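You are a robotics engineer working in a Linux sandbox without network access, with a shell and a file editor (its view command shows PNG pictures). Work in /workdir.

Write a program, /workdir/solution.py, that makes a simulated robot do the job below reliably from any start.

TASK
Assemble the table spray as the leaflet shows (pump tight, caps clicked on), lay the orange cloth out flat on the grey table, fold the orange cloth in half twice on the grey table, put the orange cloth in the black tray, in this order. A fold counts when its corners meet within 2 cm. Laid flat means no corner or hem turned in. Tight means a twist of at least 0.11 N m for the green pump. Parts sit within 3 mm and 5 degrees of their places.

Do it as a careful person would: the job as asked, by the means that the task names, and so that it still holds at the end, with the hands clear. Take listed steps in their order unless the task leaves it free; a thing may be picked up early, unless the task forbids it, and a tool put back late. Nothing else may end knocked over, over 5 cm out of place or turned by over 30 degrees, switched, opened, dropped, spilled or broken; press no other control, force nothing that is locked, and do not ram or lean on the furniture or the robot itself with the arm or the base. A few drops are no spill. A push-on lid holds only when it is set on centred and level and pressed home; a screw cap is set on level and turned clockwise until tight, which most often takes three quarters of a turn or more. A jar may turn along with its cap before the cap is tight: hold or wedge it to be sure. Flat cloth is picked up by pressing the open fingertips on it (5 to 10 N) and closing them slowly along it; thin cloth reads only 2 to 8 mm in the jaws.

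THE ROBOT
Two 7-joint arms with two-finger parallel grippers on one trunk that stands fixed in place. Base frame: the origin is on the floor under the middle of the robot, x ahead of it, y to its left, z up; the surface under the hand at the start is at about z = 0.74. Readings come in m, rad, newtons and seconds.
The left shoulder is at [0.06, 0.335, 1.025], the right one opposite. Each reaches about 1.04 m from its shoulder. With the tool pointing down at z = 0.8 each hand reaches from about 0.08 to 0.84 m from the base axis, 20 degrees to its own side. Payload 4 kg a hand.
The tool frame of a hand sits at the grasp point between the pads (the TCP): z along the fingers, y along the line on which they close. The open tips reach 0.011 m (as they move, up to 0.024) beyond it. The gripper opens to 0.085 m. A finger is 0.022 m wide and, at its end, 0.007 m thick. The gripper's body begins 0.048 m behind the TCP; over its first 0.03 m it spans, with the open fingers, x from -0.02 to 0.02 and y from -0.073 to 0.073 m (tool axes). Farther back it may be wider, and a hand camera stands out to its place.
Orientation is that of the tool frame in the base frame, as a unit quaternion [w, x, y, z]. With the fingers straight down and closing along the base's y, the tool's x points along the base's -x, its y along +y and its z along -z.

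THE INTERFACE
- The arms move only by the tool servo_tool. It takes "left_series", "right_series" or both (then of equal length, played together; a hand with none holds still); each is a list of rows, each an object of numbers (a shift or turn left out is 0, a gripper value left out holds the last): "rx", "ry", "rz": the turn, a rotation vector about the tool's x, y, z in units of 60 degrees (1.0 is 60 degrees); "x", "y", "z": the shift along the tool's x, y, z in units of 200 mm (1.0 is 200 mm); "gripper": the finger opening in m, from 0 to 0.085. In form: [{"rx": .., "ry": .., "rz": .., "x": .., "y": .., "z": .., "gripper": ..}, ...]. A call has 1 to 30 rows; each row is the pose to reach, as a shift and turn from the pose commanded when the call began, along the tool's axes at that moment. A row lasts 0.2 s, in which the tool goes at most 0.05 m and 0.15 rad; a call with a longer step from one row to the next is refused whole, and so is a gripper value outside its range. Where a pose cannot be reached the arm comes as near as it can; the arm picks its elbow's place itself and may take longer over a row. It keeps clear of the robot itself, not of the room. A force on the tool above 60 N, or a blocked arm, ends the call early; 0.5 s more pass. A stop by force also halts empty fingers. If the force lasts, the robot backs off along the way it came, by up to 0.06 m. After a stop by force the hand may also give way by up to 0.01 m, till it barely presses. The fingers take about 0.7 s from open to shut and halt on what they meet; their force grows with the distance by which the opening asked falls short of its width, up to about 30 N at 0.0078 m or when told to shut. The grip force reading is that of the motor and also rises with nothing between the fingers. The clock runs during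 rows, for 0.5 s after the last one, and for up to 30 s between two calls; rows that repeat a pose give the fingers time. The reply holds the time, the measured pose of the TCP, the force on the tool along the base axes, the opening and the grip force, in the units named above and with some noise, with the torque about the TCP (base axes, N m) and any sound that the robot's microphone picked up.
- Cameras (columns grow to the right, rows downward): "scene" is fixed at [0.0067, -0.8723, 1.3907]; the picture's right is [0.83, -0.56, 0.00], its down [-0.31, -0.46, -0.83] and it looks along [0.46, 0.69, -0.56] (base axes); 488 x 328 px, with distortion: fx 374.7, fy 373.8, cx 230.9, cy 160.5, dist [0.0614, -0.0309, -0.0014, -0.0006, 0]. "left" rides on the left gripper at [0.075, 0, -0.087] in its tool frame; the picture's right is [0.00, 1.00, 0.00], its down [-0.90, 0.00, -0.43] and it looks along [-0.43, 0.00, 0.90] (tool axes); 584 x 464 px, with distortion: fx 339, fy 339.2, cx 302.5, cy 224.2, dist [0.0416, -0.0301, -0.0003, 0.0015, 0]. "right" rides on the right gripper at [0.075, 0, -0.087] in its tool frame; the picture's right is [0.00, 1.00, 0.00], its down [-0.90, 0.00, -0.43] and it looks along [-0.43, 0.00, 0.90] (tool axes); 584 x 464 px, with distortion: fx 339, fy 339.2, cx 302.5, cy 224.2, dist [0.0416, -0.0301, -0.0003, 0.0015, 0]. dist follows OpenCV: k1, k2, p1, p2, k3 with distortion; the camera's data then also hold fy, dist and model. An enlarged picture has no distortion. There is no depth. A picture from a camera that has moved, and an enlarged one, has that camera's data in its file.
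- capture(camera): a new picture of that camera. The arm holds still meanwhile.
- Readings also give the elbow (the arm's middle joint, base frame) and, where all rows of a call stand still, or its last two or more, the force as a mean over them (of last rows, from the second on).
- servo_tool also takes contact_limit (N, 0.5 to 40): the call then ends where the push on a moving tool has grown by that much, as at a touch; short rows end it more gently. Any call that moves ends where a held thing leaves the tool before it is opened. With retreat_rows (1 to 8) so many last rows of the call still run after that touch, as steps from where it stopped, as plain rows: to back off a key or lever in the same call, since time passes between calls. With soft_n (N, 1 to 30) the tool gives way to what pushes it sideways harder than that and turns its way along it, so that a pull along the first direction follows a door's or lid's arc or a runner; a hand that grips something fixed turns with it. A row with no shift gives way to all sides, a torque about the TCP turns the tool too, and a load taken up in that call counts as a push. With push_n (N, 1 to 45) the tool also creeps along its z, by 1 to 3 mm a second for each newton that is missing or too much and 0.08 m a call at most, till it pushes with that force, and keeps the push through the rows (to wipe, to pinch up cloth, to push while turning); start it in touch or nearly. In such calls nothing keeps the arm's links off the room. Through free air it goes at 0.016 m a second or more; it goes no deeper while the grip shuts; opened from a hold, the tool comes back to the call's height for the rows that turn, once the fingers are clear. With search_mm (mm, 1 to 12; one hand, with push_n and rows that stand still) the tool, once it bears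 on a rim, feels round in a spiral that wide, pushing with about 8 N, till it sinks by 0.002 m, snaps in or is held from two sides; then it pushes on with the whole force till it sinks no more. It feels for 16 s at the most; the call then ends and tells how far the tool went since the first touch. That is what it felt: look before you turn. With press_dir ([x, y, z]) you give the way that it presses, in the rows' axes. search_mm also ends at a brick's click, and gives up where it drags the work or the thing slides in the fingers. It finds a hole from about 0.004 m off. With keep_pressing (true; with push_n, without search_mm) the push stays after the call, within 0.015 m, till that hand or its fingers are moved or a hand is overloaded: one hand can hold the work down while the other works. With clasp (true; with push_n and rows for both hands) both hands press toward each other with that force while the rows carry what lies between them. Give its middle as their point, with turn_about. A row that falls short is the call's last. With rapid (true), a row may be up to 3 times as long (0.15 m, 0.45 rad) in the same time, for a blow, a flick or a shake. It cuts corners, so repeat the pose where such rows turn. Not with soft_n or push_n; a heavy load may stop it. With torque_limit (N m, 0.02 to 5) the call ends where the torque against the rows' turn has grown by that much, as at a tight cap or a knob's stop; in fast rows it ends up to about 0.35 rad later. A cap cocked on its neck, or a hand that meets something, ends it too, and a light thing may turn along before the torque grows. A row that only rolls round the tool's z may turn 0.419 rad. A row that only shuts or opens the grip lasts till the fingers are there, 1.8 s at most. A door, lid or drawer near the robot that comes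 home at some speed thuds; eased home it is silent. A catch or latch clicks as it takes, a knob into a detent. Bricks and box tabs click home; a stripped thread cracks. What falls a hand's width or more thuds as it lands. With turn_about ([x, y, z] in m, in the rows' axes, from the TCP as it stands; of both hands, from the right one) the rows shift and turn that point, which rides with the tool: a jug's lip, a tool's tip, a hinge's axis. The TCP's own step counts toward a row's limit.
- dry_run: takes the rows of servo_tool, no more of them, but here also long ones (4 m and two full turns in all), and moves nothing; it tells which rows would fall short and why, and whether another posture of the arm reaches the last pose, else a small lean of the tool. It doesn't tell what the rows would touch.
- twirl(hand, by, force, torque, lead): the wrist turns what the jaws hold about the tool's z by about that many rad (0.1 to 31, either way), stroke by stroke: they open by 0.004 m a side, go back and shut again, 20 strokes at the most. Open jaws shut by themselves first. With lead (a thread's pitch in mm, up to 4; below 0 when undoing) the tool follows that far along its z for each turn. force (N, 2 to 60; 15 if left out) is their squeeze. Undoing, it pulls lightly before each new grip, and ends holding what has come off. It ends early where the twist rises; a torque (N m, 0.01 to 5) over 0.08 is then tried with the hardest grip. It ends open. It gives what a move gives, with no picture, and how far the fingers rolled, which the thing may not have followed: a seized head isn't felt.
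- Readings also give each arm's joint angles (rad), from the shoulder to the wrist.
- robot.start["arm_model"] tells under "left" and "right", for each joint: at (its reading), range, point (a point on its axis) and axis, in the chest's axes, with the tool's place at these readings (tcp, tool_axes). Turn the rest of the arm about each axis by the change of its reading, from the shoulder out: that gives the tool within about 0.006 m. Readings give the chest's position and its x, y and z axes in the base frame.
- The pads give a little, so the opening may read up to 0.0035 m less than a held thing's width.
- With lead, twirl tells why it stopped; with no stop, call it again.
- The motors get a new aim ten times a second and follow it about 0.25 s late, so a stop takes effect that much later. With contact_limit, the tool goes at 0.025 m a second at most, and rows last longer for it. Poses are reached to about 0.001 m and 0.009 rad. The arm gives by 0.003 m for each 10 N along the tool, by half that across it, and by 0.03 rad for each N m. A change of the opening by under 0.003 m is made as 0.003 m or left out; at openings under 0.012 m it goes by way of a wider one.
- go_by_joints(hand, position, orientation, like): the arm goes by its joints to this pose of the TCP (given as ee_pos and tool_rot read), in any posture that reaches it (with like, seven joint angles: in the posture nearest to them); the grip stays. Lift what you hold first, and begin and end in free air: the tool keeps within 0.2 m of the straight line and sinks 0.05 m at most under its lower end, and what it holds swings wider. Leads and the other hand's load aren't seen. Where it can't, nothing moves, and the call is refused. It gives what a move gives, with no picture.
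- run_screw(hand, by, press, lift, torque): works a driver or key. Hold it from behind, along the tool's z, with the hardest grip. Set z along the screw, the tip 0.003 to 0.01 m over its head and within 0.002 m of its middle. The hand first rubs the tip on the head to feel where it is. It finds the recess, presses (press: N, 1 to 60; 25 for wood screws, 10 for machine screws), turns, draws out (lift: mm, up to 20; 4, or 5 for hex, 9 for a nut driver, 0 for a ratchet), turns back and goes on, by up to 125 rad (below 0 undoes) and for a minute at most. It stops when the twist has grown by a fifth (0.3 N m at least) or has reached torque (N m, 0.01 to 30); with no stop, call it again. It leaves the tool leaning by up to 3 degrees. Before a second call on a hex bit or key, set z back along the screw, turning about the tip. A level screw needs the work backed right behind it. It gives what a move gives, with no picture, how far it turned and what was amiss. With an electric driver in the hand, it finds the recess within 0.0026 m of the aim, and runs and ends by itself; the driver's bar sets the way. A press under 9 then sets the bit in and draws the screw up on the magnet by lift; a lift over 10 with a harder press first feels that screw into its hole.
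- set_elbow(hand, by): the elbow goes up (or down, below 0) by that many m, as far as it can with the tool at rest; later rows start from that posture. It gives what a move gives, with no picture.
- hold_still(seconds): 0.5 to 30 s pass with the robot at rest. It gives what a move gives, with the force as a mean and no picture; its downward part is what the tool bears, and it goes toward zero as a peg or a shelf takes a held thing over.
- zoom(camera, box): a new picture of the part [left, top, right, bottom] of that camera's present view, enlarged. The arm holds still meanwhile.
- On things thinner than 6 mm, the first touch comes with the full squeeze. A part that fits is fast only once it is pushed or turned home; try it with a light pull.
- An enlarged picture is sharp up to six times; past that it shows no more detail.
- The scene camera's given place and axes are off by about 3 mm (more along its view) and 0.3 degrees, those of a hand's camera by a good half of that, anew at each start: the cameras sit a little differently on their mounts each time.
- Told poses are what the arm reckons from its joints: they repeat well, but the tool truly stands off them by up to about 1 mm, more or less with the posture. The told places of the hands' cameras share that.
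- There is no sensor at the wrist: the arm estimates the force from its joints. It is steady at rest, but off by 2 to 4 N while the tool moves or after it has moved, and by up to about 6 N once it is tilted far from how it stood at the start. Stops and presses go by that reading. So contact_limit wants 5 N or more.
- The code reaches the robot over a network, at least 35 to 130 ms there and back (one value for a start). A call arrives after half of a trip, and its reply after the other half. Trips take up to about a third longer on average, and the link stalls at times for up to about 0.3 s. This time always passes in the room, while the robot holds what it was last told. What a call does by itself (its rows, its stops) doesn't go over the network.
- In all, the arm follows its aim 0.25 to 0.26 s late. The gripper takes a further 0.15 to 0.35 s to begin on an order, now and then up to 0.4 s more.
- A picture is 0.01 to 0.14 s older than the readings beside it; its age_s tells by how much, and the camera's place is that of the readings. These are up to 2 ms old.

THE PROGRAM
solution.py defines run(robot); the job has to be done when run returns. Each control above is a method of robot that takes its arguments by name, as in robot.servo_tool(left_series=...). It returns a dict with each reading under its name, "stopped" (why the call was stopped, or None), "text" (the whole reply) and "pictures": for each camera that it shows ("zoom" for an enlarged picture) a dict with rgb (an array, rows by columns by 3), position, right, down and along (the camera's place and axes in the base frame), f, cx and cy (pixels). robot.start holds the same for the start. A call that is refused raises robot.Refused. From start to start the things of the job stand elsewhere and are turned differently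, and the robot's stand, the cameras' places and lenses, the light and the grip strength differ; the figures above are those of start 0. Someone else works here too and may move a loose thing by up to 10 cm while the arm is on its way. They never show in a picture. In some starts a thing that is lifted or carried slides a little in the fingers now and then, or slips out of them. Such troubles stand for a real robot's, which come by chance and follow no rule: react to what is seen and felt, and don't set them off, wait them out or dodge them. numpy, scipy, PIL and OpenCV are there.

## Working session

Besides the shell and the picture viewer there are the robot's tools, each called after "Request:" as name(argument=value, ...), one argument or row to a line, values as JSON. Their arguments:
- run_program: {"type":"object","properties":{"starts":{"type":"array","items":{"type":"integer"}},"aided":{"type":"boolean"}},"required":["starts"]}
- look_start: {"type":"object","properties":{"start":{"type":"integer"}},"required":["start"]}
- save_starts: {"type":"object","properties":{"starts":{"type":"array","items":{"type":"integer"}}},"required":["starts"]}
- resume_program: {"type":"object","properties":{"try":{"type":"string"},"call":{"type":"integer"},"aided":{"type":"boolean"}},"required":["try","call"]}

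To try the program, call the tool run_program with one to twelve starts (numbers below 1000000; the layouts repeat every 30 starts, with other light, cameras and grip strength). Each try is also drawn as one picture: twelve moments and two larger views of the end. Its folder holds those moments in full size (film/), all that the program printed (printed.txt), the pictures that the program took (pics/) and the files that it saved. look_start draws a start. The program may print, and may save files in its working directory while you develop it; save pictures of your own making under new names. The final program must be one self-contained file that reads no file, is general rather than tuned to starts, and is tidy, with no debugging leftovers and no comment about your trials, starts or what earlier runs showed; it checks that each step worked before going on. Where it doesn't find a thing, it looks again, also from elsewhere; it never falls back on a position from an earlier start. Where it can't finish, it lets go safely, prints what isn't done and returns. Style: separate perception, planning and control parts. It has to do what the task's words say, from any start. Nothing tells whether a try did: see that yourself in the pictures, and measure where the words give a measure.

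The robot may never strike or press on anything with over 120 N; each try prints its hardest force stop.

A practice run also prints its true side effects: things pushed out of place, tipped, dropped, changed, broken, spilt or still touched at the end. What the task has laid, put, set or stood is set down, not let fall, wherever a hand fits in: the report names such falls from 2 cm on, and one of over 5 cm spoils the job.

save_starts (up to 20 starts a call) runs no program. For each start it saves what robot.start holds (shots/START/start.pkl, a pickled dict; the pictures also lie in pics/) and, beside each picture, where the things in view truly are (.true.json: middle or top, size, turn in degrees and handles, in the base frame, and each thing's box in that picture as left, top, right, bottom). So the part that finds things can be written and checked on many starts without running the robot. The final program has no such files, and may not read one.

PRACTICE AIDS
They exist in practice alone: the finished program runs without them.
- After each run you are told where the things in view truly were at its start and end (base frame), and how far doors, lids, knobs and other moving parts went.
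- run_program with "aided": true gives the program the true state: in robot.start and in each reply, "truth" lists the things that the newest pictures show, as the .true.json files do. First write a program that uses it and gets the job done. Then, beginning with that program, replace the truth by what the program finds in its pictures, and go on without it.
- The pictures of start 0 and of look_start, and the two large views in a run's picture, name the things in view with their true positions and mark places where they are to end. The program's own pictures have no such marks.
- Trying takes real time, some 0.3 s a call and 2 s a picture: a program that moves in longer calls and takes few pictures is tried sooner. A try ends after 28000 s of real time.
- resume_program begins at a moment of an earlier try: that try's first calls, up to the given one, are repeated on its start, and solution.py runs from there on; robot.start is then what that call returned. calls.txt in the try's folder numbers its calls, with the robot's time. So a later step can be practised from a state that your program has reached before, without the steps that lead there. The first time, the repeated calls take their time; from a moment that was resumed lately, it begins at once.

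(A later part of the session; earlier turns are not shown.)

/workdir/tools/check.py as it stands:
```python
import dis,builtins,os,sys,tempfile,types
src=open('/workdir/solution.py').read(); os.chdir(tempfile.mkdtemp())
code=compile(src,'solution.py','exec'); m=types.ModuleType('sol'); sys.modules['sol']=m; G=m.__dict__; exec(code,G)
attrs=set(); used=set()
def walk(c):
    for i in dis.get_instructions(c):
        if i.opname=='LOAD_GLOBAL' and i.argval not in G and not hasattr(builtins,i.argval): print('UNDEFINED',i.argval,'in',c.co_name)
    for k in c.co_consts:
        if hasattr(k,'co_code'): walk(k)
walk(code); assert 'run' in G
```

```bash
cd /workdir && wc -l src/*.py dev/*.py && cat tools/build.sh && cat src/10_base.py src/12_solids.py src/20_view.py
```

```text
   115 src/10_base.py
    45 src/12_solids.py
    79 src/20_view.py
   125 src/22_cloth.py
    93 src/24_room.py
   120 src/26_parts.py
    34 src/28_survey.py
   107 src/30_planning.py
   289 src/32_plan_cloth.py
   107 src/34_plan_spray.py
   146 src/40_control.py
    54 src/41_survey.py
   167 src/42_cloth_work.py
   298 src/43_assembly.py
    10 dev/asm1.py
    42 dev/cloth1.py
    21 dev/cloth2.py
   110 dev/cloth3.py
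    26 dev/cloth4.py
    28 dev/cloth5.py
   160 dev/clothlib.py
    16 dev/clothrec.py
    31 dev/common.py
    35 dev/cyc1.py
     5 dev/fold1.py
    15 dev/pinch1.py
    14 dev/rec.py
     1 dev/starts.py
    26 dev/surv1.py
     6 dev/tq.py
    30 dev/tray1.py
    54 dev/turn1.py
    26 dev/turn2.py
  2435 total
#!/bin/bash
# build.sh [dev files...]: src only if none
cd /workdir
if [ $# -eq 0 ]; then cat src/*.py > solution.py; else cat src/*.py dev/starts.py dev/common.py "$@" > solution.py; fi
python3 tools/check.py && date
import math
from dataclasses import dataclass, field, replace

import cv2
import numpy as np
from scipy import ndimage
from scipy.optimize import least_squares
from scipy.spatial.transform import Rotation

# ======================================================================================
# Geometry (base frame, metres; angles in degrees)
# ======================================================================================

TABLE_Z = 0.74
SIDES = ("left", "right")
SHOULDER = {"left": np.array([0.06, 0.335, 1.025]), "right": np.array([0.06, -0.335, 1.025])}
WRIST_TO_TCP = 0.31
CAMERA_AT = np.array([0.075, 0.0, -0.087])
FINGERS_DOWN = np.diag([-1.0, 1.0, -1.0])
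UP = np.array([0.0, 0.0, 1.0])
AHEAD, LEFTWARD = np.eye(2)


class Trouble(Exception):
    """A step did not work and cannot be mended."""


def norm(v):
    return float(np.linalg.norm(v))


def unit(v):
    return np.asarray(v, float) / max(norm(v), 1e-12)


def heading(angle):
    return np.array([math.cos(math.radians(angle)), math.sin(math.radians(angle))])


def bearing(v):
    return math.degrees(math.atan2(v[1], v[0]))


def left_of(v):
    return np.array([-v[1], v[0]])


def nearest_turn(angle, near):
    """The angle, give or take full turns, that lies closest to near."""
    return near + (angle - near + 180.0) % 360.0 - 180.0


def at(xy, height):
    """The point so high above the table."""
    return np.array([xy[0], xy[1], TABLE_Z + height])


def tip_reach(opening):
    """How far the fingertips stand out beyond the TCP: they swing on links."""
    return math.sqrt(0.05715 ** 2 - (opening / 2 - 0.0052) ** 2) - 0.0322


def lean_matrix(lean):
    return Rotation.from_rotvec(np.radians([lean[1], -lean[0], 0.0])).as_matrix()


@dataclass(frozen=True)
class Pose:
    """A tool pose. At yaw 0 the hand's camera is on the robot's side. The fingers point
    away from straight down by the level vector lean."""
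    p: np.ndarray
    yaw: float
    lean: np.ndarray = field(default_factory=lambda: np.zeros(2))

    @classmethod
    def from_reading(cls, position, quaternion):
        w, x, y, z = quaternion
        axes = Rotation.from_quat([x, y, z, w]).as_matrix()
        lean = unit(axes[:2, 2]) * math.degrees(math.atan2(norm(axes[:2, 2]), -axes[2, 2]))
        return cls(np.array(position, float), bearing(-(lean_matrix(lean).T @ axes)[:, 0]), lean)

    @property
    def axes(self):
        return lean_matrix(self.lean) @ Rotation.from_euler("z", self.yaw, degrees=True).as_matrix() @ FINGERS_DOWN

    @property
    def wrist(self):
        return self.p - WRIST_TO_TCP * self.axes[:, 2]

    def shifted(self, by):
        return replace(self, p=self.p + by)

    def raised(self, by):
        return self.shifted(UP * by)

    def at_z(self, z):
        return self.raised(z - self.p[2])

    def placing(self, local, point):
        """This attitude, moved so that the tool-frame point local lies at point."""
        return replace(self, p=np.asarray(point, float) - self.axes @ local)

    def toward(self, other, share):
        return Pose(self.p + (other.p - self.p) * share, self.yaw + (other.yaw - self.yaw) * share,
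                    self.lean + (other.lean - self.lean) * share)


def neutral_yaw(side, pose):
    """The yaw at which the last joint is in the middle of its range."""
    return bearing(pose.wrist - SHOULDER[side]) + 180.0


def wrist_roll(side, pose):
    return nearest_turn(pose.yaw - neutral_yaw(side, pose), 0.0)

@dataclass(frozen=True)
class Post:
    """An upright cylinder that stands on the table."""
    xy: np.ndarray
    radius: float
    height: float

    def distance(self, points):
        out = np.linalg.norm(points[:, :2] - self.xy, axis=1) - self.radius
        over = points[:, 2] - TABLE_Z - self.height
        return np.where((out > 0) & (over > 0), np.hypot(out, over), np.maximum(out, over))


@dataclass(frozen=True)
class Block:
    """A box that stands on the table; its side toward -angle leans back by slope for each unit of height."""
    xy: np.ndarray
    angle: float
    half: tuple
    height: float
    slope: float = 0.0
    hollow: bool = False

    def distance(self, points):
        along = (points[:, :2] - self.xy) @ heading(self.angle)
        across = (points[:, :2] - self.xy) @ heading(self.angle + 90)
        rise = points[:, 2] - TABLE_Z
        front = (self.slope * rise - along - self.half[0]) / math.hypot(1.0, self.slope)
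        gaps = np.array([np.maximum(front, along - self.half[0]), np.abs(across) - self.half[1]])
        level = np.where((gaps > 0).all(axis=0), np.hypot(*gaps), gaps.max(axis=0))
        return np.maximum(np.maximum(level, -0.003 - level) if self.hollow else level, rise - self.height)


@dataclass(frozen=True)
class Heap:
    """Something low with a convex outline (anticlockwise)."""
    hull: np.ndarray
    height: float

    def distance(self, points):
        outward = np.array([-left_of(unit(edge)) for edge in np.roll(self.hull, -1, axis=0) - self.hull])
        out = ((points[:, None, :2] - self.hull) * outward).sum(axis=2).max(axis=1)
        return np.maximum(out, points[:, 2] - TABLE_Z - self.height)



# ======================================================================================
# Perception: pictures
# ======================================================================================


class View:
    """One picture with its camera; colours are balanced so that the table is a neutral grey of about 1."""

    def __init__(self, picture, grey=None):
        self.origin = np.array(picture["position"], float)
        self.axes = np.array([picture["right"], picture["down"], picture["along"]], float)
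        self.matrix = np.array([[picture["f"], 0, picture["cx"]], [0, picture.get("fy", picture["f"]), picture["cy"]],
                                [0, 0, 1.0]])
        self.lens = np.zeros(5) if picture.get("dist") is None else np.array(picture["dist"], float)
        rgb = np.asarray(picture["rgb"], np.float32)
        self.clear = self._beside_fingers(*rgb.shape[:2])
        self.grey = self._table_grey(rgb) if grey is None else grey
        self.rgb = rgb / self.grey

    def _beside_fingers(self, rows, columns):
        """The pixels that open fingers leave free."""
        x = (np.arange(columns) - self.matrix[0, 2]) / self.matrix[0, 0]
        y = (np.arange(rows) - self.matrix[1, 2])[:, None] / self.matrix[1, 1]
        return (y < 0.12) | ((np.abs(x) < 0.31) & (y < 0.6))

    def _table_grey(self, rgb):
        pixels = cv2.blur(rgb, (5, 5))[::4, ::4][self.clear[::4, ::4]]
        pixels = pixels[np.ptp(pixels, axis=1) < 0.3 * pixels.max(axis=1)]
        level = pixels.mean(axis=1)
        return np.median(pixels[level >= np.median(level)], axis=0).astype(np.float32)

    def project(self, points):
        local = (np.atleast_2d(points) - self.origin) @ self.axes.T
        x, y = (np.clip(local[:, k] / np.maximum(local[:, 2], 1e-3), -1.6, 1.6) for k in (0, 1))
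        k1, k2, p1, p2, k3 = self.lens
        square = np.minimum(x * x + y * y, 1.5)
        swell = 1 + square * (k1 + square * (k2 + square * k3))
        bent = np.c_[x * swell + 2 * p1 * x * y + p2 * (square + 2 * x * x),
                     y * swell + p1 * (square + 2 * y * y) + 2 * p2 * x * y]
        return bent * np.diag(self.matrix)[:2] + self.matrix[:2, 2]

    def rays(self, pixels):
        flat = cv2.undistortPoints(np.array(pixels, float).reshape(-1, 1, 2), self.matrix, self.lens).reshape(-1, 2)
        rays = np.c_[flat, np.ones(len(flat))] @ self.axes
        return rays / np.linalg.norm(rays, axis=1, keepdims=True)

    def on_level(self, pixels, height):
        """Where the pixels' rays meet the level so high above the table."""
        rays = self.rays(pixels)
        return self.origin[:2] + rays[:, :2] * (TABLE_Z + height - self.origin[2]) / np.minimum(rays[:, 2:], -1e-3)

    def sample(self, image, points):
        """The image's values at points (any shape by 3); NaN where they are out of sight."""
        pixels = self.project(points.reshape(-1, 3))[:, ::-1].T
        seen = ndimage.map_coordinates(self.clear.astype(np.uint8), pixels, order=0) > 0
        values = ndimage.map_coordinates(image.astype(np.float32), pixels, order=1, mode="nearest")
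        return np.where(seen, values, np.nan).reshape(points.shape[:-1])

    def box_round(self, points, margin=6):
        pixels = self.project(points)
        low, high = pixels.min(axis=0) - margin, pixels.max(axis=0) + margin
        size = np.array(self.rgb.shape[1::-1]) - 1
        return [int(value) for value in (*np.clip(low, 0, size - 20), *np.clip(high, 20, size))]

    def colours(self, blur=1.0):
        """Masks of the colours that the job's things have."""
        red, green, blue = np.moveaxis(cv2.GaussianBlur(self.rgb, (0, 0), blur), 2, 0) + 0.01
        masks = {"orange": (blue < 0.42 * red) & (green < 0.70 * red) & (red > 0.15),
                 "yellow": (blue < 0.5 * green) & (green > 0.76 * red) & (green < 1.1 * red) & (red > 0.3),
                 "green": (red < 0.68 * green) & (blue < 0.85 * green) & (green > 0.15),
                 "blue": (red < 0.62 * blue) & (green < 0.8 * blue) & (blue > 0.25)}
        return {name: mask & self.clear for name, mask in masks.items()}


def on_table(xy, height=0.0):
    """Points (any shape by 2) lifted to a level."""
    xy = np.asarray(xy, float)
    return np.concatenate([xy, np.full((*xy.shape[:-1], 1), TABLE_Z + height)], axis=-1)
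```

```bash
cd /workdir && cat src/22_cloth.py src/24_room.py
```

```text
# ======================================================================================
# Perception: the cloth
# ======================================================================================

CLOTH_SIDE = 0.295
STEP = 0.002                                      # between the points of an outline


@dataclass(frozen=True)
class Cloth:
    """The cloth from above: its outline (anticlockwise), where that is hem, and hems that lie inside it."""
    outline: np.ndarray
    hem: np.ndarray
    seams: np.ndarray
    whole: bool

    @property
    def area(self):
        return cv2.contourArea(self.outline.astype(np.float32))

    @property
    def centre(self):
        return (self.outline.min(axis=0) + self.outline.max(axis=0)) / 2

    def as_heap(self):
        hull = cv2.approxPolyDP(cv2.convexHull(self.outline.astype(np.float32)), 0.004, True)
        return Heap(hull[:, 0].astype(float), 0.05)

    def point(self, index):
        return self.outline[index % len(self.outline)]

    def stretch(self, index, start, end):
        """Indices of the outline from start to end (m) onward from index."""
        return (index + np.arange(round(start / STEP), round(end / STEP) + 1)) % len(self.outline)

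    def depth(self, xy):
        """How far a point lies inside the outline."""
        return cv2.pointPolygonTest(self.outline.astype(np.float32), (float(xy[0]), float(xy[1])), True)

    def bends(self, span=0.02):
        """The outline's turn at each point, in degrees; convex is positive."""
        shift = round(span / STEP)
        before, after = self.outline - np.roll(self.outline, shift, 0), np.roll(self.outline, -shift, 0) - self.outline
        return np.degrees(np.arctan2(before[:, 0] * after[:, 1] - before[:, 1] * after[:, 0], (before * after).sum(1)))

    def true_corners(self):
        """Indices of the roughly square tips that have a hem on both sides."""
        bends = self.bends()
        tips = np.flatnonzero((bends == ndimage.maximum_filter1d(bends, 21, mode="wrap")) & (bends > 50) & (bends < 128))
        return [int(tip) for tip in tips if self.hem[self.stretch(tip, -0.022, 0.022)].mean() > 0.62]

    def quadrangle(self):
        """The four corners where the sides' lines meet, and how far the outline stays short of each."""
        box = cv2.boxPoints(cv2.minAreaRect(self.outline.astype(np.float32) * 1000)) / 1000
        tips = sorted(int(np.argmin(np.linalg.norm(self.outline - corner, axis=1))) for corner in box)
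        corners = []
        for tip in tips:
            (p, a), (q, b) = (line_through(self.outline[self.stretch(tip, *part)])
                              for part in ((-0.07, -0.02), (0.02, 0.07)))
            across = a @ left_of(b)
            corners.append(p + a * ((q - p) @ left_of(b)) / across if abs(across) > 0.3 else self.point(tip))
        return np.array(corners), np.array([max(0.0, -self.depth(corner)) for corner in corners])


def lies_flat(cloth):
    corners, gaps = cloth.quadrangle()
    sides = side_lengths(corners)
    return bool(cloth.whole and sides.min() > 0.285 and sides.max() < 0.307 and gaps.max() < 0.0065
                and cloth.area > 0.082 and cloth.hem.mean() > 0.94)


def side_toward(corners, way):
    """The middle of the quadrangle's side that faces that way, its outward normal, and the depth behind it."""
    ends = np.roll(corners, -1, axis=0)
    normals = np.array([-left_of(unit(edge)) for edge in ends - corners])
    side = int(np.argmax(normals @ way))
    middles = (corners + ends) / 2
    return middles[side], normals[side], float((middles[side] - middles[side - 2]) @ normals[side])


def line_through(points):
    middle = points.mean(axis=0)
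    return middle, np.linalg.svd(points - middle, full_matrices=False)[2][0]


def side_lengths(corners):
    return np.linalg.norm(corners - np.roll(corners, -1, axis=0), axis=1)


def resampled(loop):
    """A closed line as points STEP apart, anticlockwise."""
    if cv2.contourArea(loop.astype(np.float32), oriented=True) < 0:
        loop = loop[::-1]
    loop = ndimage.gaussian_filter1d(np.asarray(loop, float), 1.2, axis=0, mode="wrap")
    loop = np.vstack([loop, loop[:1]])
    run = np.r_[0, np.cumsum(np.linalg.norm(np.diff(loop, axis=0), axis=1))]
    marks = np.arange(0, run[-1] - STEP / 2, STEP)
    return np.c_[np.interp(marks, run, loop[:, 0]), np.interp(marks, run, loop[:, 1])]


def find_cloth(view, height=0.004):
    """The largest orange patch, or None. The hem is yellower than the rest."""
    patches, _ = cv2.findContours(view.colours()["orange"].astype(np.uint8), cv2.RETR_EXTERNAL, cv2.CHAIN_APPROX_NONE)
    if not patches:
        return None
    patch = max(patches, key=cv2.contourArea)
    outline = view.on_level(patch[:, 0], height)
    if len(patch) < 40 or not 0.003 < cv2.contourArea(outline.astype(np.float32)) < 0.3:
        return None
    outline = resampled(outline)
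    inside = cv2.drawContours(np.zeros(view.clear.shape, np.uint8), [patch], -1, 1, -1)
    hidden = cv2.dilate(np.pad(~view.clear, 1, constant_values=True).astype(np.uint8), np.ones((5, 5)))[1:-1, 1:-1]

    pixel = (view.origin[2] - TABLE_Z) / view.matrix[0, 0]
    smooth = cv2.GaussianBlur(view.rgb, (0, 0), 0.0008 / pixel)
    tint = smooth[..., 1] / np.maximum(smooth[..., 0], 0.02)
    tint /= np.median(tint[inside > 0])
    along = np.roll(outline, -3, 0) - np.roll(outline, 3, 0)
    inward = np.c_[-along[:, 1], along[:, 0]] / np.maximum(np.linalg.norm(along, axis=1, keepdims=True), 1e-9)
    band = np.mean([view.sample(tint, on_table(outline + inward * depth, height)) for depth in (0.003, 0.0045)], axis=0)
    hem = ndimage.uniform_filter1d(np.nan_to_num(band), 3, mode="wrap") > 1.11
    rows, columns = np.nonzero((tint > 1.14) & (cv2.distanceTransform(inside, cv2.DIST_L2, 3) * pixel > 0.013))
    seams = view.on_level(np.c_[columns, rows], height) if len(rows) else np.zeros((0, 2))
    return Cloth(outline, hem, np.unique(np.round(seams / STEP), axis=0) * STEP, not (hidden & inside).any())
# ======================================================================================
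# Perception: the table's edge, the tray and the leaflet
# ======================================================================================

TRAY_HALF, TRAY_HEIGHT, TRAY_FLOOR = 0.11, 0.03, 0.004
LEAFLET_HALF, LEAFLET_HEIGHT = (0.0965, 0.21), 0.265
CLEAR_TRAY = 0.5                                  # the least score that shows the tray


def grid(low, high, step):
    return np.stack(np.meshgrid(*(np.arange(a, b, step) for a, b in zip(low, high)), indexing="ij"), axis=-1)


def mean_seen(values, axis=0):
    """The mean of what is not NaN; zero where all is."""
    return np.nansum(values, axis=axis) / np.maximum(np.isfinite(values).sum(axis=axis), 1)


def find_edge(views, inward, start, end):
    """Where the table begins on the way from start to end along inward: the last long step from dark up to grey."""
    runs = grid((start, -0.75), (end, 0.75), 0.002)[:, ::3]
    places, steps = on_table(runs[..., :1] * inward + runs[..., 1:] * left_of(inward)), []
    for view in views:
        light = view.sample(view.rgb.max(axis=2), places)
        steps.append(np.clip(np.log((light[4:] + 0.03) / (light[:-4] + 0.03)), -0.3, 0.3) * (light[4:] > 0.45))
    steps = np.concatenate(steps, axis=1)
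    strength = mean_seen(steps, axis=1) * (np.isfinite(steps).sum(axis=1) > 50)
    return float(runs[np.flatnonzero(strength > 0.7 * strength.max())[-1], 0, 0]) if strength.max() > 0.12 else None


def tray_contrast(view, shade, places, angle):
    """How much darker than just outside it is just inside the rim of a tray at each of the places."""
    along = np.linspace(-0.09, 0.09, 13)[:, None]
    sides = [[heading(angle + turn) * (TRAY_HALF + out) + heading(angle + turn + 90) * along
              for turn in (0, 90, 180, 270)] for out in (0.005, -0.005)]
    outer, inner = view.sample(shade, on_table(np.array(sides)[..., None, :] + places, TRAY_HEIGHT))
    return np.sqrt(np.clip(np.nan_to_num(outer - inner, nan=0.1).mean(axis=1), 0.0, 0.8)).mean(axis=0)


def find_tray(view):
    """(how clearly it shows, the tray): a square with a dark rim."""
    shade = np.log(view.rgb.max(axis=2) + 0.05)
    pixel = (view.origin[2] - TABLE_Z) / view.matrix[0, 0]
    middle, angle = view.origin[:2], 45.0
    for reach, step, swing, turn in ((0.3, 0.012, 45, 7.5), (0.016, 0.003, 8, 2), (0.003, 0.0007, 2, 0.5)):
        smooth = cv2.GaussianBlur(shade, (0, 0), max(0.6 * step, 0.002) / pixel)
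        places = grid(middle - reach, middle + reach, step).reshape(-1, 2)
        angles = angle + np.arange(-swing, swing, turn)
        scores = np.array([tray_contrast(view, smooth, places, angle) for angle in angles])
        row, column = np.unravel_index(np.argmax(scores), scores.shape)
        middle, angle = places[column], float(angles[row])
    return float(scores.max()), Block(middle, angle, (TRAY_HALF, TRAY_HALF), TRAY_HEIGHT)


def stereo_points(first, second):
    """The places in space of the details that both views show."""
    sift, details = cv2.SIFT_create(contrastThreshold=0.015), []
    for view in (first, second):
        image = cv2.resize(np.clip(view.rgb.mean(axis=2) * 170, 0, 255).astype(np.uint8), None, fx=2, fy=2)
        keys, marks = sift.detectAndCompute(image, cv2.resize(view.clear.astype(np.uint8), None, fx=2, fy=2))
        if len(keys) < 2:
            return np.zeros((0, 3))
        details.append((view.rays([np.array(key.pt) / 2 - 0.25 for key in keys]), marks))
    pairs = [(a.queryIdx, a.trainIdx) for a, b in cv2.BFMatcher().knnMatch(details[0][1], details[1][1], k=2)
             if a.distance < 0.8 * b.distance]
    a, b = (rays[[pair[k] for pair in pairs]] for k, (rays, _) in enumerate(details))
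    base, normal = second.origin - first.origin, np.cross(a, b)
    square = np.maximum((normal ** 2).sum(axis=1), 1e-9)
    points = first.origin + a * ((np.cross(base, b) * normal).sum(axis=1) / square)[:, None]
    return points[np.abs(normal @ base) / np.sqrt(square) < 0.002]


def find_leaflet(points):
    """The leaflet, from the details that lie in one steep plane above the table; None if there is no such plane."""
    points = points[(points[:, 2] > TABLE_Z + 0.015) & (points[:, 2] < TABLE_Z + 0.3)
                    & (points[:, 0] > 0.4) & (points[:, 0] < 1.1)]
    if len(points) < 25:
        return None
    terms = np.c_[np.ones(len(points)), points[:, 1], points[:, 2] - TABLE_Z]
    trios = np.random.default_rng(0).integers(len(points), size=(400, 3))
    planes = np.einsum("nij,nj->ni", np.linalg.pinv(terms[trios]), points[trios, 0])
    fits = (np.abs(planes @ terms.T - points[:, 0]) < 0.005) & (np.abs(planes[:, 1:]) < 1.0).all(axis=1, keepdims=True)
    face = fits[np.argmax(fits.sum(axis=1))]
    if face.sum() < 25:
        return None
    foot, skew, slope = np.linalg.lstsq(terms[face], points[face, 0], rcond=None)[0]
    back = unit([1.0, -skew])
    across = np.sort(points[face, :2] @ left_of(back))
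    middle = (across[1] + across[-2]) / 2
    unsure = max(0.0, LEAFLET_HALF[1] - (across[-2] - middle) - 0.01)
    return Block(back * (foot * back[0] + LEAFLET_HALF[0]) + left_of(back) * middle, bearing(back),
                 (LEAFLET_HALF[0], LEAFLET_HALF[1] + unsure), LEAFLET_HEIGHT, slope * back[0])
```

```bash
cd /workdir && cat src/26_parts.py src/28_survey.py src/30_planning.py
```

```text
# ======================================================================================
# Perception: the parts of the spray
# ======================================================================================


@dataclass(frozen=True)
class Part:
    """A round part. From above it shows a disc, its mark; the other heights are counted from its own underside."""
    name: str
    colour: str
    radius: float
    height: float
    mark_radius: float
    mark_height: float
    grip: float                                   # of the TCP that takes it
    seat: float = 0.0                             # its underside over the table, once it is fitted
    stands: float = 0.0                           # and before that
    rim: float = 0.0                              # where its coloured side begins


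BOTTLE = Part("bottle", "hole", 0.021, 0.127, 0.008, 0.127, grip=0.1)
RING = Part("yellow ring", "yellow", 0.016, 0.009, 0.016, 0.009, grip=0.0255, seat=0.103)
PUMP = Part("green pump", "green", 0.0145, 0.118, 0.0145, 0.098, grip=0.1085, seat=0.03, stands=0.01, rim=0.082)
BUTTON = Part("spray button", "white", 0.008, 0.017, 0.008, 0.017, grip=0.029, seat=0.141)
COVER = Part("blue cover", "blue", 0.0145, 0.033, 0.0145, 0.033, grip=0.033, seat=0.132)
PARTS = (BOTTLE, RING, PUMP, BUTTON, COVER)
CLEAR_MARK, FAINT_MARK = 0.13, 0.08               # the least scores that show a part: anywhere, and where it is expected


def likeness(view, colour, most=0.5):
    """An image that is high where the picture has that colour."""
    red, green, blue = np.moveaxis(cv2.GaussianBlur(view.rgb, (0, 0), 0.7), 2, 0) + 0.06
    if colour == "white":
        return np.log(np.minimum(np.minimum(red, green), blue))
    if colour == "hole":
        return -np.log(np.minimum(red, green))
    lead = {"yellow": np.minimum(np.log(green / blue), 2 * np.log(1.45 * green / red)),
            "green": np.log(green / np.maximum(red, blue)) * 1.5,
            "blue": np.log(blue / np.maximum(red, green)) * 1.5}[colour]
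    return np.clip(lead, 0.0, most)


def hidden_by(solid, view, places, height):
    """Whether the solid stands between the camera and the places at that height."""
    points = on_table(places.reshape(-1, 2), height)
    shares = (np.linspace(height, max(solid.height, height), 7) - height) / (view.origin[2] - TABLE_Z - height)
    gaps = [solid.distance(points + (view.origin - points) * share) for share in shares]
    return (np.min(gaps, axis=0) < 0.004).reshape(places.shape[:-1])


def mark_scores(view, part, places, step, height):
    """For each place of a grid: how far the part's mark there would stand out on its three weakest sides."""
    image = view.sample(likeness(view, part.colour), on_table(places, height))
    unseen, image = np.isnan(image), np.nan_to_num(image)
    size = round(0.026 / step)
    x, y = np.mgrid[-size:size + 1, -size:size + 1] * step
    out, octant = np.hypot(x, y) - part.mark_radius, (np.degrees(np.arctan2(y, x)) + 22.5) % 360 // 45

    def mean_over(cells):
        return cv2.filter2D(image, -1, cells / cells.sum())

    body = (out < -0.0007) & (out > (-0.0045 if part is RING else -0.008))
    around = (out > 0.0012) & (out < (0.009 if part is BOTTLE else 0.006))
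    inside = mean_over(body)
    sides = np.sort([inside - mean_over(around & (octant == k)) for k in range(8)], axis=0)
    scores = np.minimum(sides[2:5].mean(axis=0), 0.6)
    if part is BOTTLE:
        scores = np.minimum(scores, 0.35 - mean_over(around))
    if part is BUTTON:
        scores = np.minimum(scores, inside + 0.25)
    return np.where(ndimage.maximum_filter(unseen, round(2 * part.mark_radius / step) + 3), np.nan, scores)


def find_part(views, part, low, high, solids=(), height=None, step=0.0015):
    """(how clearly it shows, its place): the best place within a box, as all the views that see it judge it."""
    height = part.stands + part.mark_height if height is None else height
    places, scores = grid(np.array(low) - 0.03, np.array(high) + 0.03, step), []
    for view in views:
        score = ndimage.maximum_filter(np.nan_to_num(mark_scores(view, part, places, step, height), nan=-9.0), 3)
        for solid in solids:
            coarse = hidden_by(solid, view, places[::4, ::4], height)
            score[np.kron(coarse, np.ones((4, 4), bool))[:score.shape[0], :score.shape[1]]] = -9.0
        scores.append(np.where(score > -9.0, score, np.nan))
    total = np.nansum(scores, axis=0) / (np.isfinite(scores).sum(axis=0) + 0.7)
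    for solid in solids:
        total[solid.distance(on_table(places.reshape(-1, 2), -0.02)).reshape(total.shape) < 0.0] = 0.0
    within = ((places >= low) & (places <= high)).all(axis=2)
    index = np.unravel_index(np.argmax(np.where(within, ndimage.gaussian_filter(total, 0.8), -9.0)), total.shape)
    return float(total[index]), places[index]


def centre_mark(view, part, xy, height):
    """The middle of the part's mark near xy, from a circle of its size fitted to its edge; None if there is none."""
    pixel = (view.origin[2] - TABLE_Z - height) / view.matrix[0, 0]
    image = likeness(view, part.colour, most=1.0)
    image = cv2.GaussianBlur(-np.exp(-image) if part is BOTTLE else image, (0, 0), 0.0003 / pixel)
    spokes = np.array([heading(angle) for angle in range(0, 360, 5)])
    for span in (0.003, 0.0015, 0.0012):
        radii = part.mark_radius + np.arange(-span, span, 0.0001)
        values = view.sample(image, on_table(xy + spokes[:, None] * radii[:, None], height))
        falls = np.nan_to_num(values[:, :-4] - values[:, 4:])
        edge = xy + spokes * radii[np.argmax(falls, axis=1) + 2, None]
        clear = falls.max(axis=1) > max(0.015, 0.2 * np.percentile(falls.max(axis=1), 75))
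        if clear.mean() < 0.6:
            return None
        fit = least_squares(lambda circle: np.linalg.norm(edge[clear] - circle[:2], axis=1) - circle[2],
                            [*xy, part.mark_radius], loss="cauchy", f_scale=0.0002, x_scale=0.001)
        xy = fit.x[:2]
    round_share = np.count_nonzero(np.abs(fit.fun) < 0.0004) / len(spokes)
    return xy if round_share > 0.78 and abs(fit.x[2] - part.mark_radius) < 0.0009 else None


def gap_below(view, part, xy):
    """How far the part stands above its seat on the bottle at xy, seen from the side; None if it is not there."""
    gaps = np.arange(-0.008, 0.03, 0.0002)
    front = [xy + heading(bearing(view.origin[:2] - xy) + angle) * part.radius for angle in range(-30, 31, 10)]
    points = on_table(front, part.seat + part.rim)[:, None] + gaps[:, None] * UP
    coloured = mean_seen(view.sample(likeness(view, part.colour), points)) > 0.2
    band = np.flatnonzero(ndimage.binary_opening(coloured, np.ones(8)))
    return float(gaps[band[0]]) if len(band) else None

@dataclass
class Room:
    """Where things were last seen."""
    edge: float                                   # x of the table's near edge
    left_end: float                               # y up to which the table is seen to go
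    leaflet: Block
    tray: Block = None
    cloth: Cloth = None
    stand: np.ndarray = None
    places: dict = field(default_factory=dict)    # of the bottle and of the parts that are still loose
    bottle_height: float = BOTTLE.height

    def fixtures(self):
        return [self.leaflet, self.tray, Post(self.stand, 0.041, 0.092)]

    def solids(self, without=()):
        """What the hands have to keep off."""
        heights = {part: part.stands + part.height for part in PARTS} | {BOTTLE: self.bottle_height}
        posts = [Post(xy, part.radius, heights[part]) for part, xy in self.places.items() if part not in without]
        return self.fixtures()[:2 if PUMP in without else 3] + posts

    def obstacles(self, without=()):
        return self.solids(without) + [self.cloth.as_heap()]

    def loose(self):
        return [xy for part, xy in self.places.items() if part is not BOTTLE]

    def note(self, part, xy):
        self.places[part] = xy
        if part is PUMP and norm(xy - (xy if self.stand is None else self.stand)) < 0.12:
            self.stand = xy


# ======================================================================================
# Planning: reach and clearance
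# ======================================================================================

UPPER_ARM, FOREARM = 0.4208, 0.3143
TRAVEL_Z = 1.02
AMPLE = 0.03                                      # more clearance than this is worth no more

HAND_BALLS = np.array([
    [0, 0, -0.07, 0.024], [0, 0.022, -0.08, 0.022], [0, -0.022, -0.08, 0.022],
    [0, 0.055, -0.072, 0.018], [0, -0.055, -0.072, 0.018],
    [0, 0, -0.125, 0.041], [0, 0, -0.165, 0.041], [0, 0, -0.21, 0.043], [0, 0, -0.26, 0.05], [0, 0, -0.31, 0.065],
    [0.08, 0, -0.098, 0.021], [0.052, 0, -0.115, 0.012], [0.056, 0.022, -0.152, 0.024], [0.056, -0.022, -0.152, 0.024],
    [-0.039, 0, -0.095, 0.024], [-0.039, 0, -0.108, 0.022]])


def finger_balls(opening):
    """Spheres (x, y, z, radius) in the tool frame round both fingers."""
    tip, half = tip_reach(opening), opening / 2
    one = [[x, half + 0.004, tip - back, 0.0065] for x in (-0.006, 0.006) for back in (0.006, 0.018, 0.03)]
    one += [[0, half + 0.016, tip - 0.052, 0.017], [0, half / 2 + 0.037, tip - 0.07, 0.017]]
    return np.array(one + [[x, -y, z, radius] for x, y, z, radius in one])


def hand_balls(pose, opening):
    balls = np.vstack([HAND_BALLS, finger_balls(opening)])
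    return pose.p + balls[:, :3] @ pose.axes.T, balls[:, 3]


def elbow_place(side, pose):
    """About where the arm puts its elbow: up, and a little to the outside."""
    line = pose.wrist - SHOULDER[side]
    length = min(max(norm(line), 0.2), UPPER_ARM + FOREARM)
    along = (UPPER_ARM ** 2 - FOREARM ** 2 + length ** 2) / (2 * length)
    way, outward = unit(line), np.array([-0.2, math.copysign(0.25, SHOULDER[side][1]), 1.0])
    return SHOULDER[side] + way * along + unit(outward - way * (outward @ way)) * math.sqrt(
        max(UPPER_ARM ** 2 - along ** 2, 0.0))


def reach_margin(side, pose):
    """How far (m; angles scaled to suit) the pose lies inside what the arm can do."""
    line = pose.wrist - SHOULDER[side]
    bend = math.degrees(math.acos(np.clip(unit(pose.wrist - elbow_place(side, pose)) @ pose.axes[:, 2], -1, 1)))
    centres, radii = hand_balls(pose, 0.04)
    columns = min(float((Post(shoulder[:2], 0.07, 0.36).distance(centres) - radii).min()) for shoulder in SHOULDER.values())
    return min(0.725 - norm(line), norm(line) - 0.255, norm(line[:2]) - 0.12, (113 - bend) * 0.003,
               (162 - abs(wrist_roll(side, pose))) * 0.002, columns - 0.01)


def clearance(pose, opening, solids):
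    centres, radii = hand_balls(pose, opening)
    body = len(HAND_BALLS)
    gaps = [(centres[:body, 2] - radii[:body]).min() - TABLE_Z]
    return float(min(gaps + [(solid.distance(centres) - radii).min() for solid in solids]))


def arm_balls(side, pose, opening):
    centres, radii = hand_balls(pose, opening)
    links = np.vstack([np.linspace(pose.wrist, elbow_place(side, pose), 7),
                       np.linspace(elbow_place(side, pose), SHOULDER[side], 8)])
    return np.vstack([centres, links]), np.r_[radii, np.full(len(links), 0.06)]


def arm_gap(poses, opening):
    """The least distance between the two arms."""
    (a, ra), (b, rb) = (arm_balls(side, poses[side], opening) for side in SIDES)
    return float((np.linalg.norm(a[:, None] - b[None], axis=2) - ra[:, None] - rb[None]).min())


def fitness(side, poses, opening, solids):
    """The tightest margin of one hand over the poses; below zero they will not do."""
    return min([AMPLE] + [min(reach_margin(side, pose), clearance(pose, opening, solids) - 0.005) for pose in poses])


def pair_gap(routes, opening):
    return min([AMPLE] + [arm_gap(dict(zip(SIDES, poses)), opening) - 0.015
                          for poses in zip(routes["left"], routes["right"])])


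def best(options):
    """Of (score, plan) pairs, the one with the highest score."""
    return max(options, key=lambda option: option[0], default=(-math.inf, None))


def overhead(side, pose):
    """The pose raised to the height for travel, or as near to that as the arm reaches."""
    line = pose.wrist - SHOULDER[side]
    headroom = math.sqrt(max(0.72 ** 2 - line[:2] @ line[:2], 0.0)) - line[2]
    return pose.raised(max(0.0, min(TRAVEL_Z - pose.p[2], headroom)))


def parked(side):
    """Where an idle hand waits, out of the other's way and out of its pictures."""
    return Pose(np.array([0.33, math.copysign(0.5, SHOULDER[side][1]), 1.04]), 180.0)


def plan_view(xy, height, solids, sides=SIDES):
    """A hand and a pose whose camera looks straight down on xy, from as near that height as it can."""
    def rate(side, lower, back, yaw):
        lean = -heading(yaw) * 15 + AHEAD * math.degrees(back / (height - lower))
        pose = Pose(np.zeros(3), yaw, lean).placing(CAMERA_AT, at(xy - AHEAD * back, height - lower))
        margin = min(fitness(side, [pose], 0.085, solids), 0.01)
        nearer = -abs(xy[1] - SHOULDER[side][1])
        return 30 * margin - lower - 1.5 * back - 2e-4 * abs(yaw - 180) + 0.01 * nearer, (side, pose)

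    return best(rate(side, lower, back, yaw) for side in sides for lower in (0.0, 0.03, 0.06, 0.1)
                for back in (0.0, 0.04, 0.09) for yaw in (180.0, 90.0, 270.0))[1]
```

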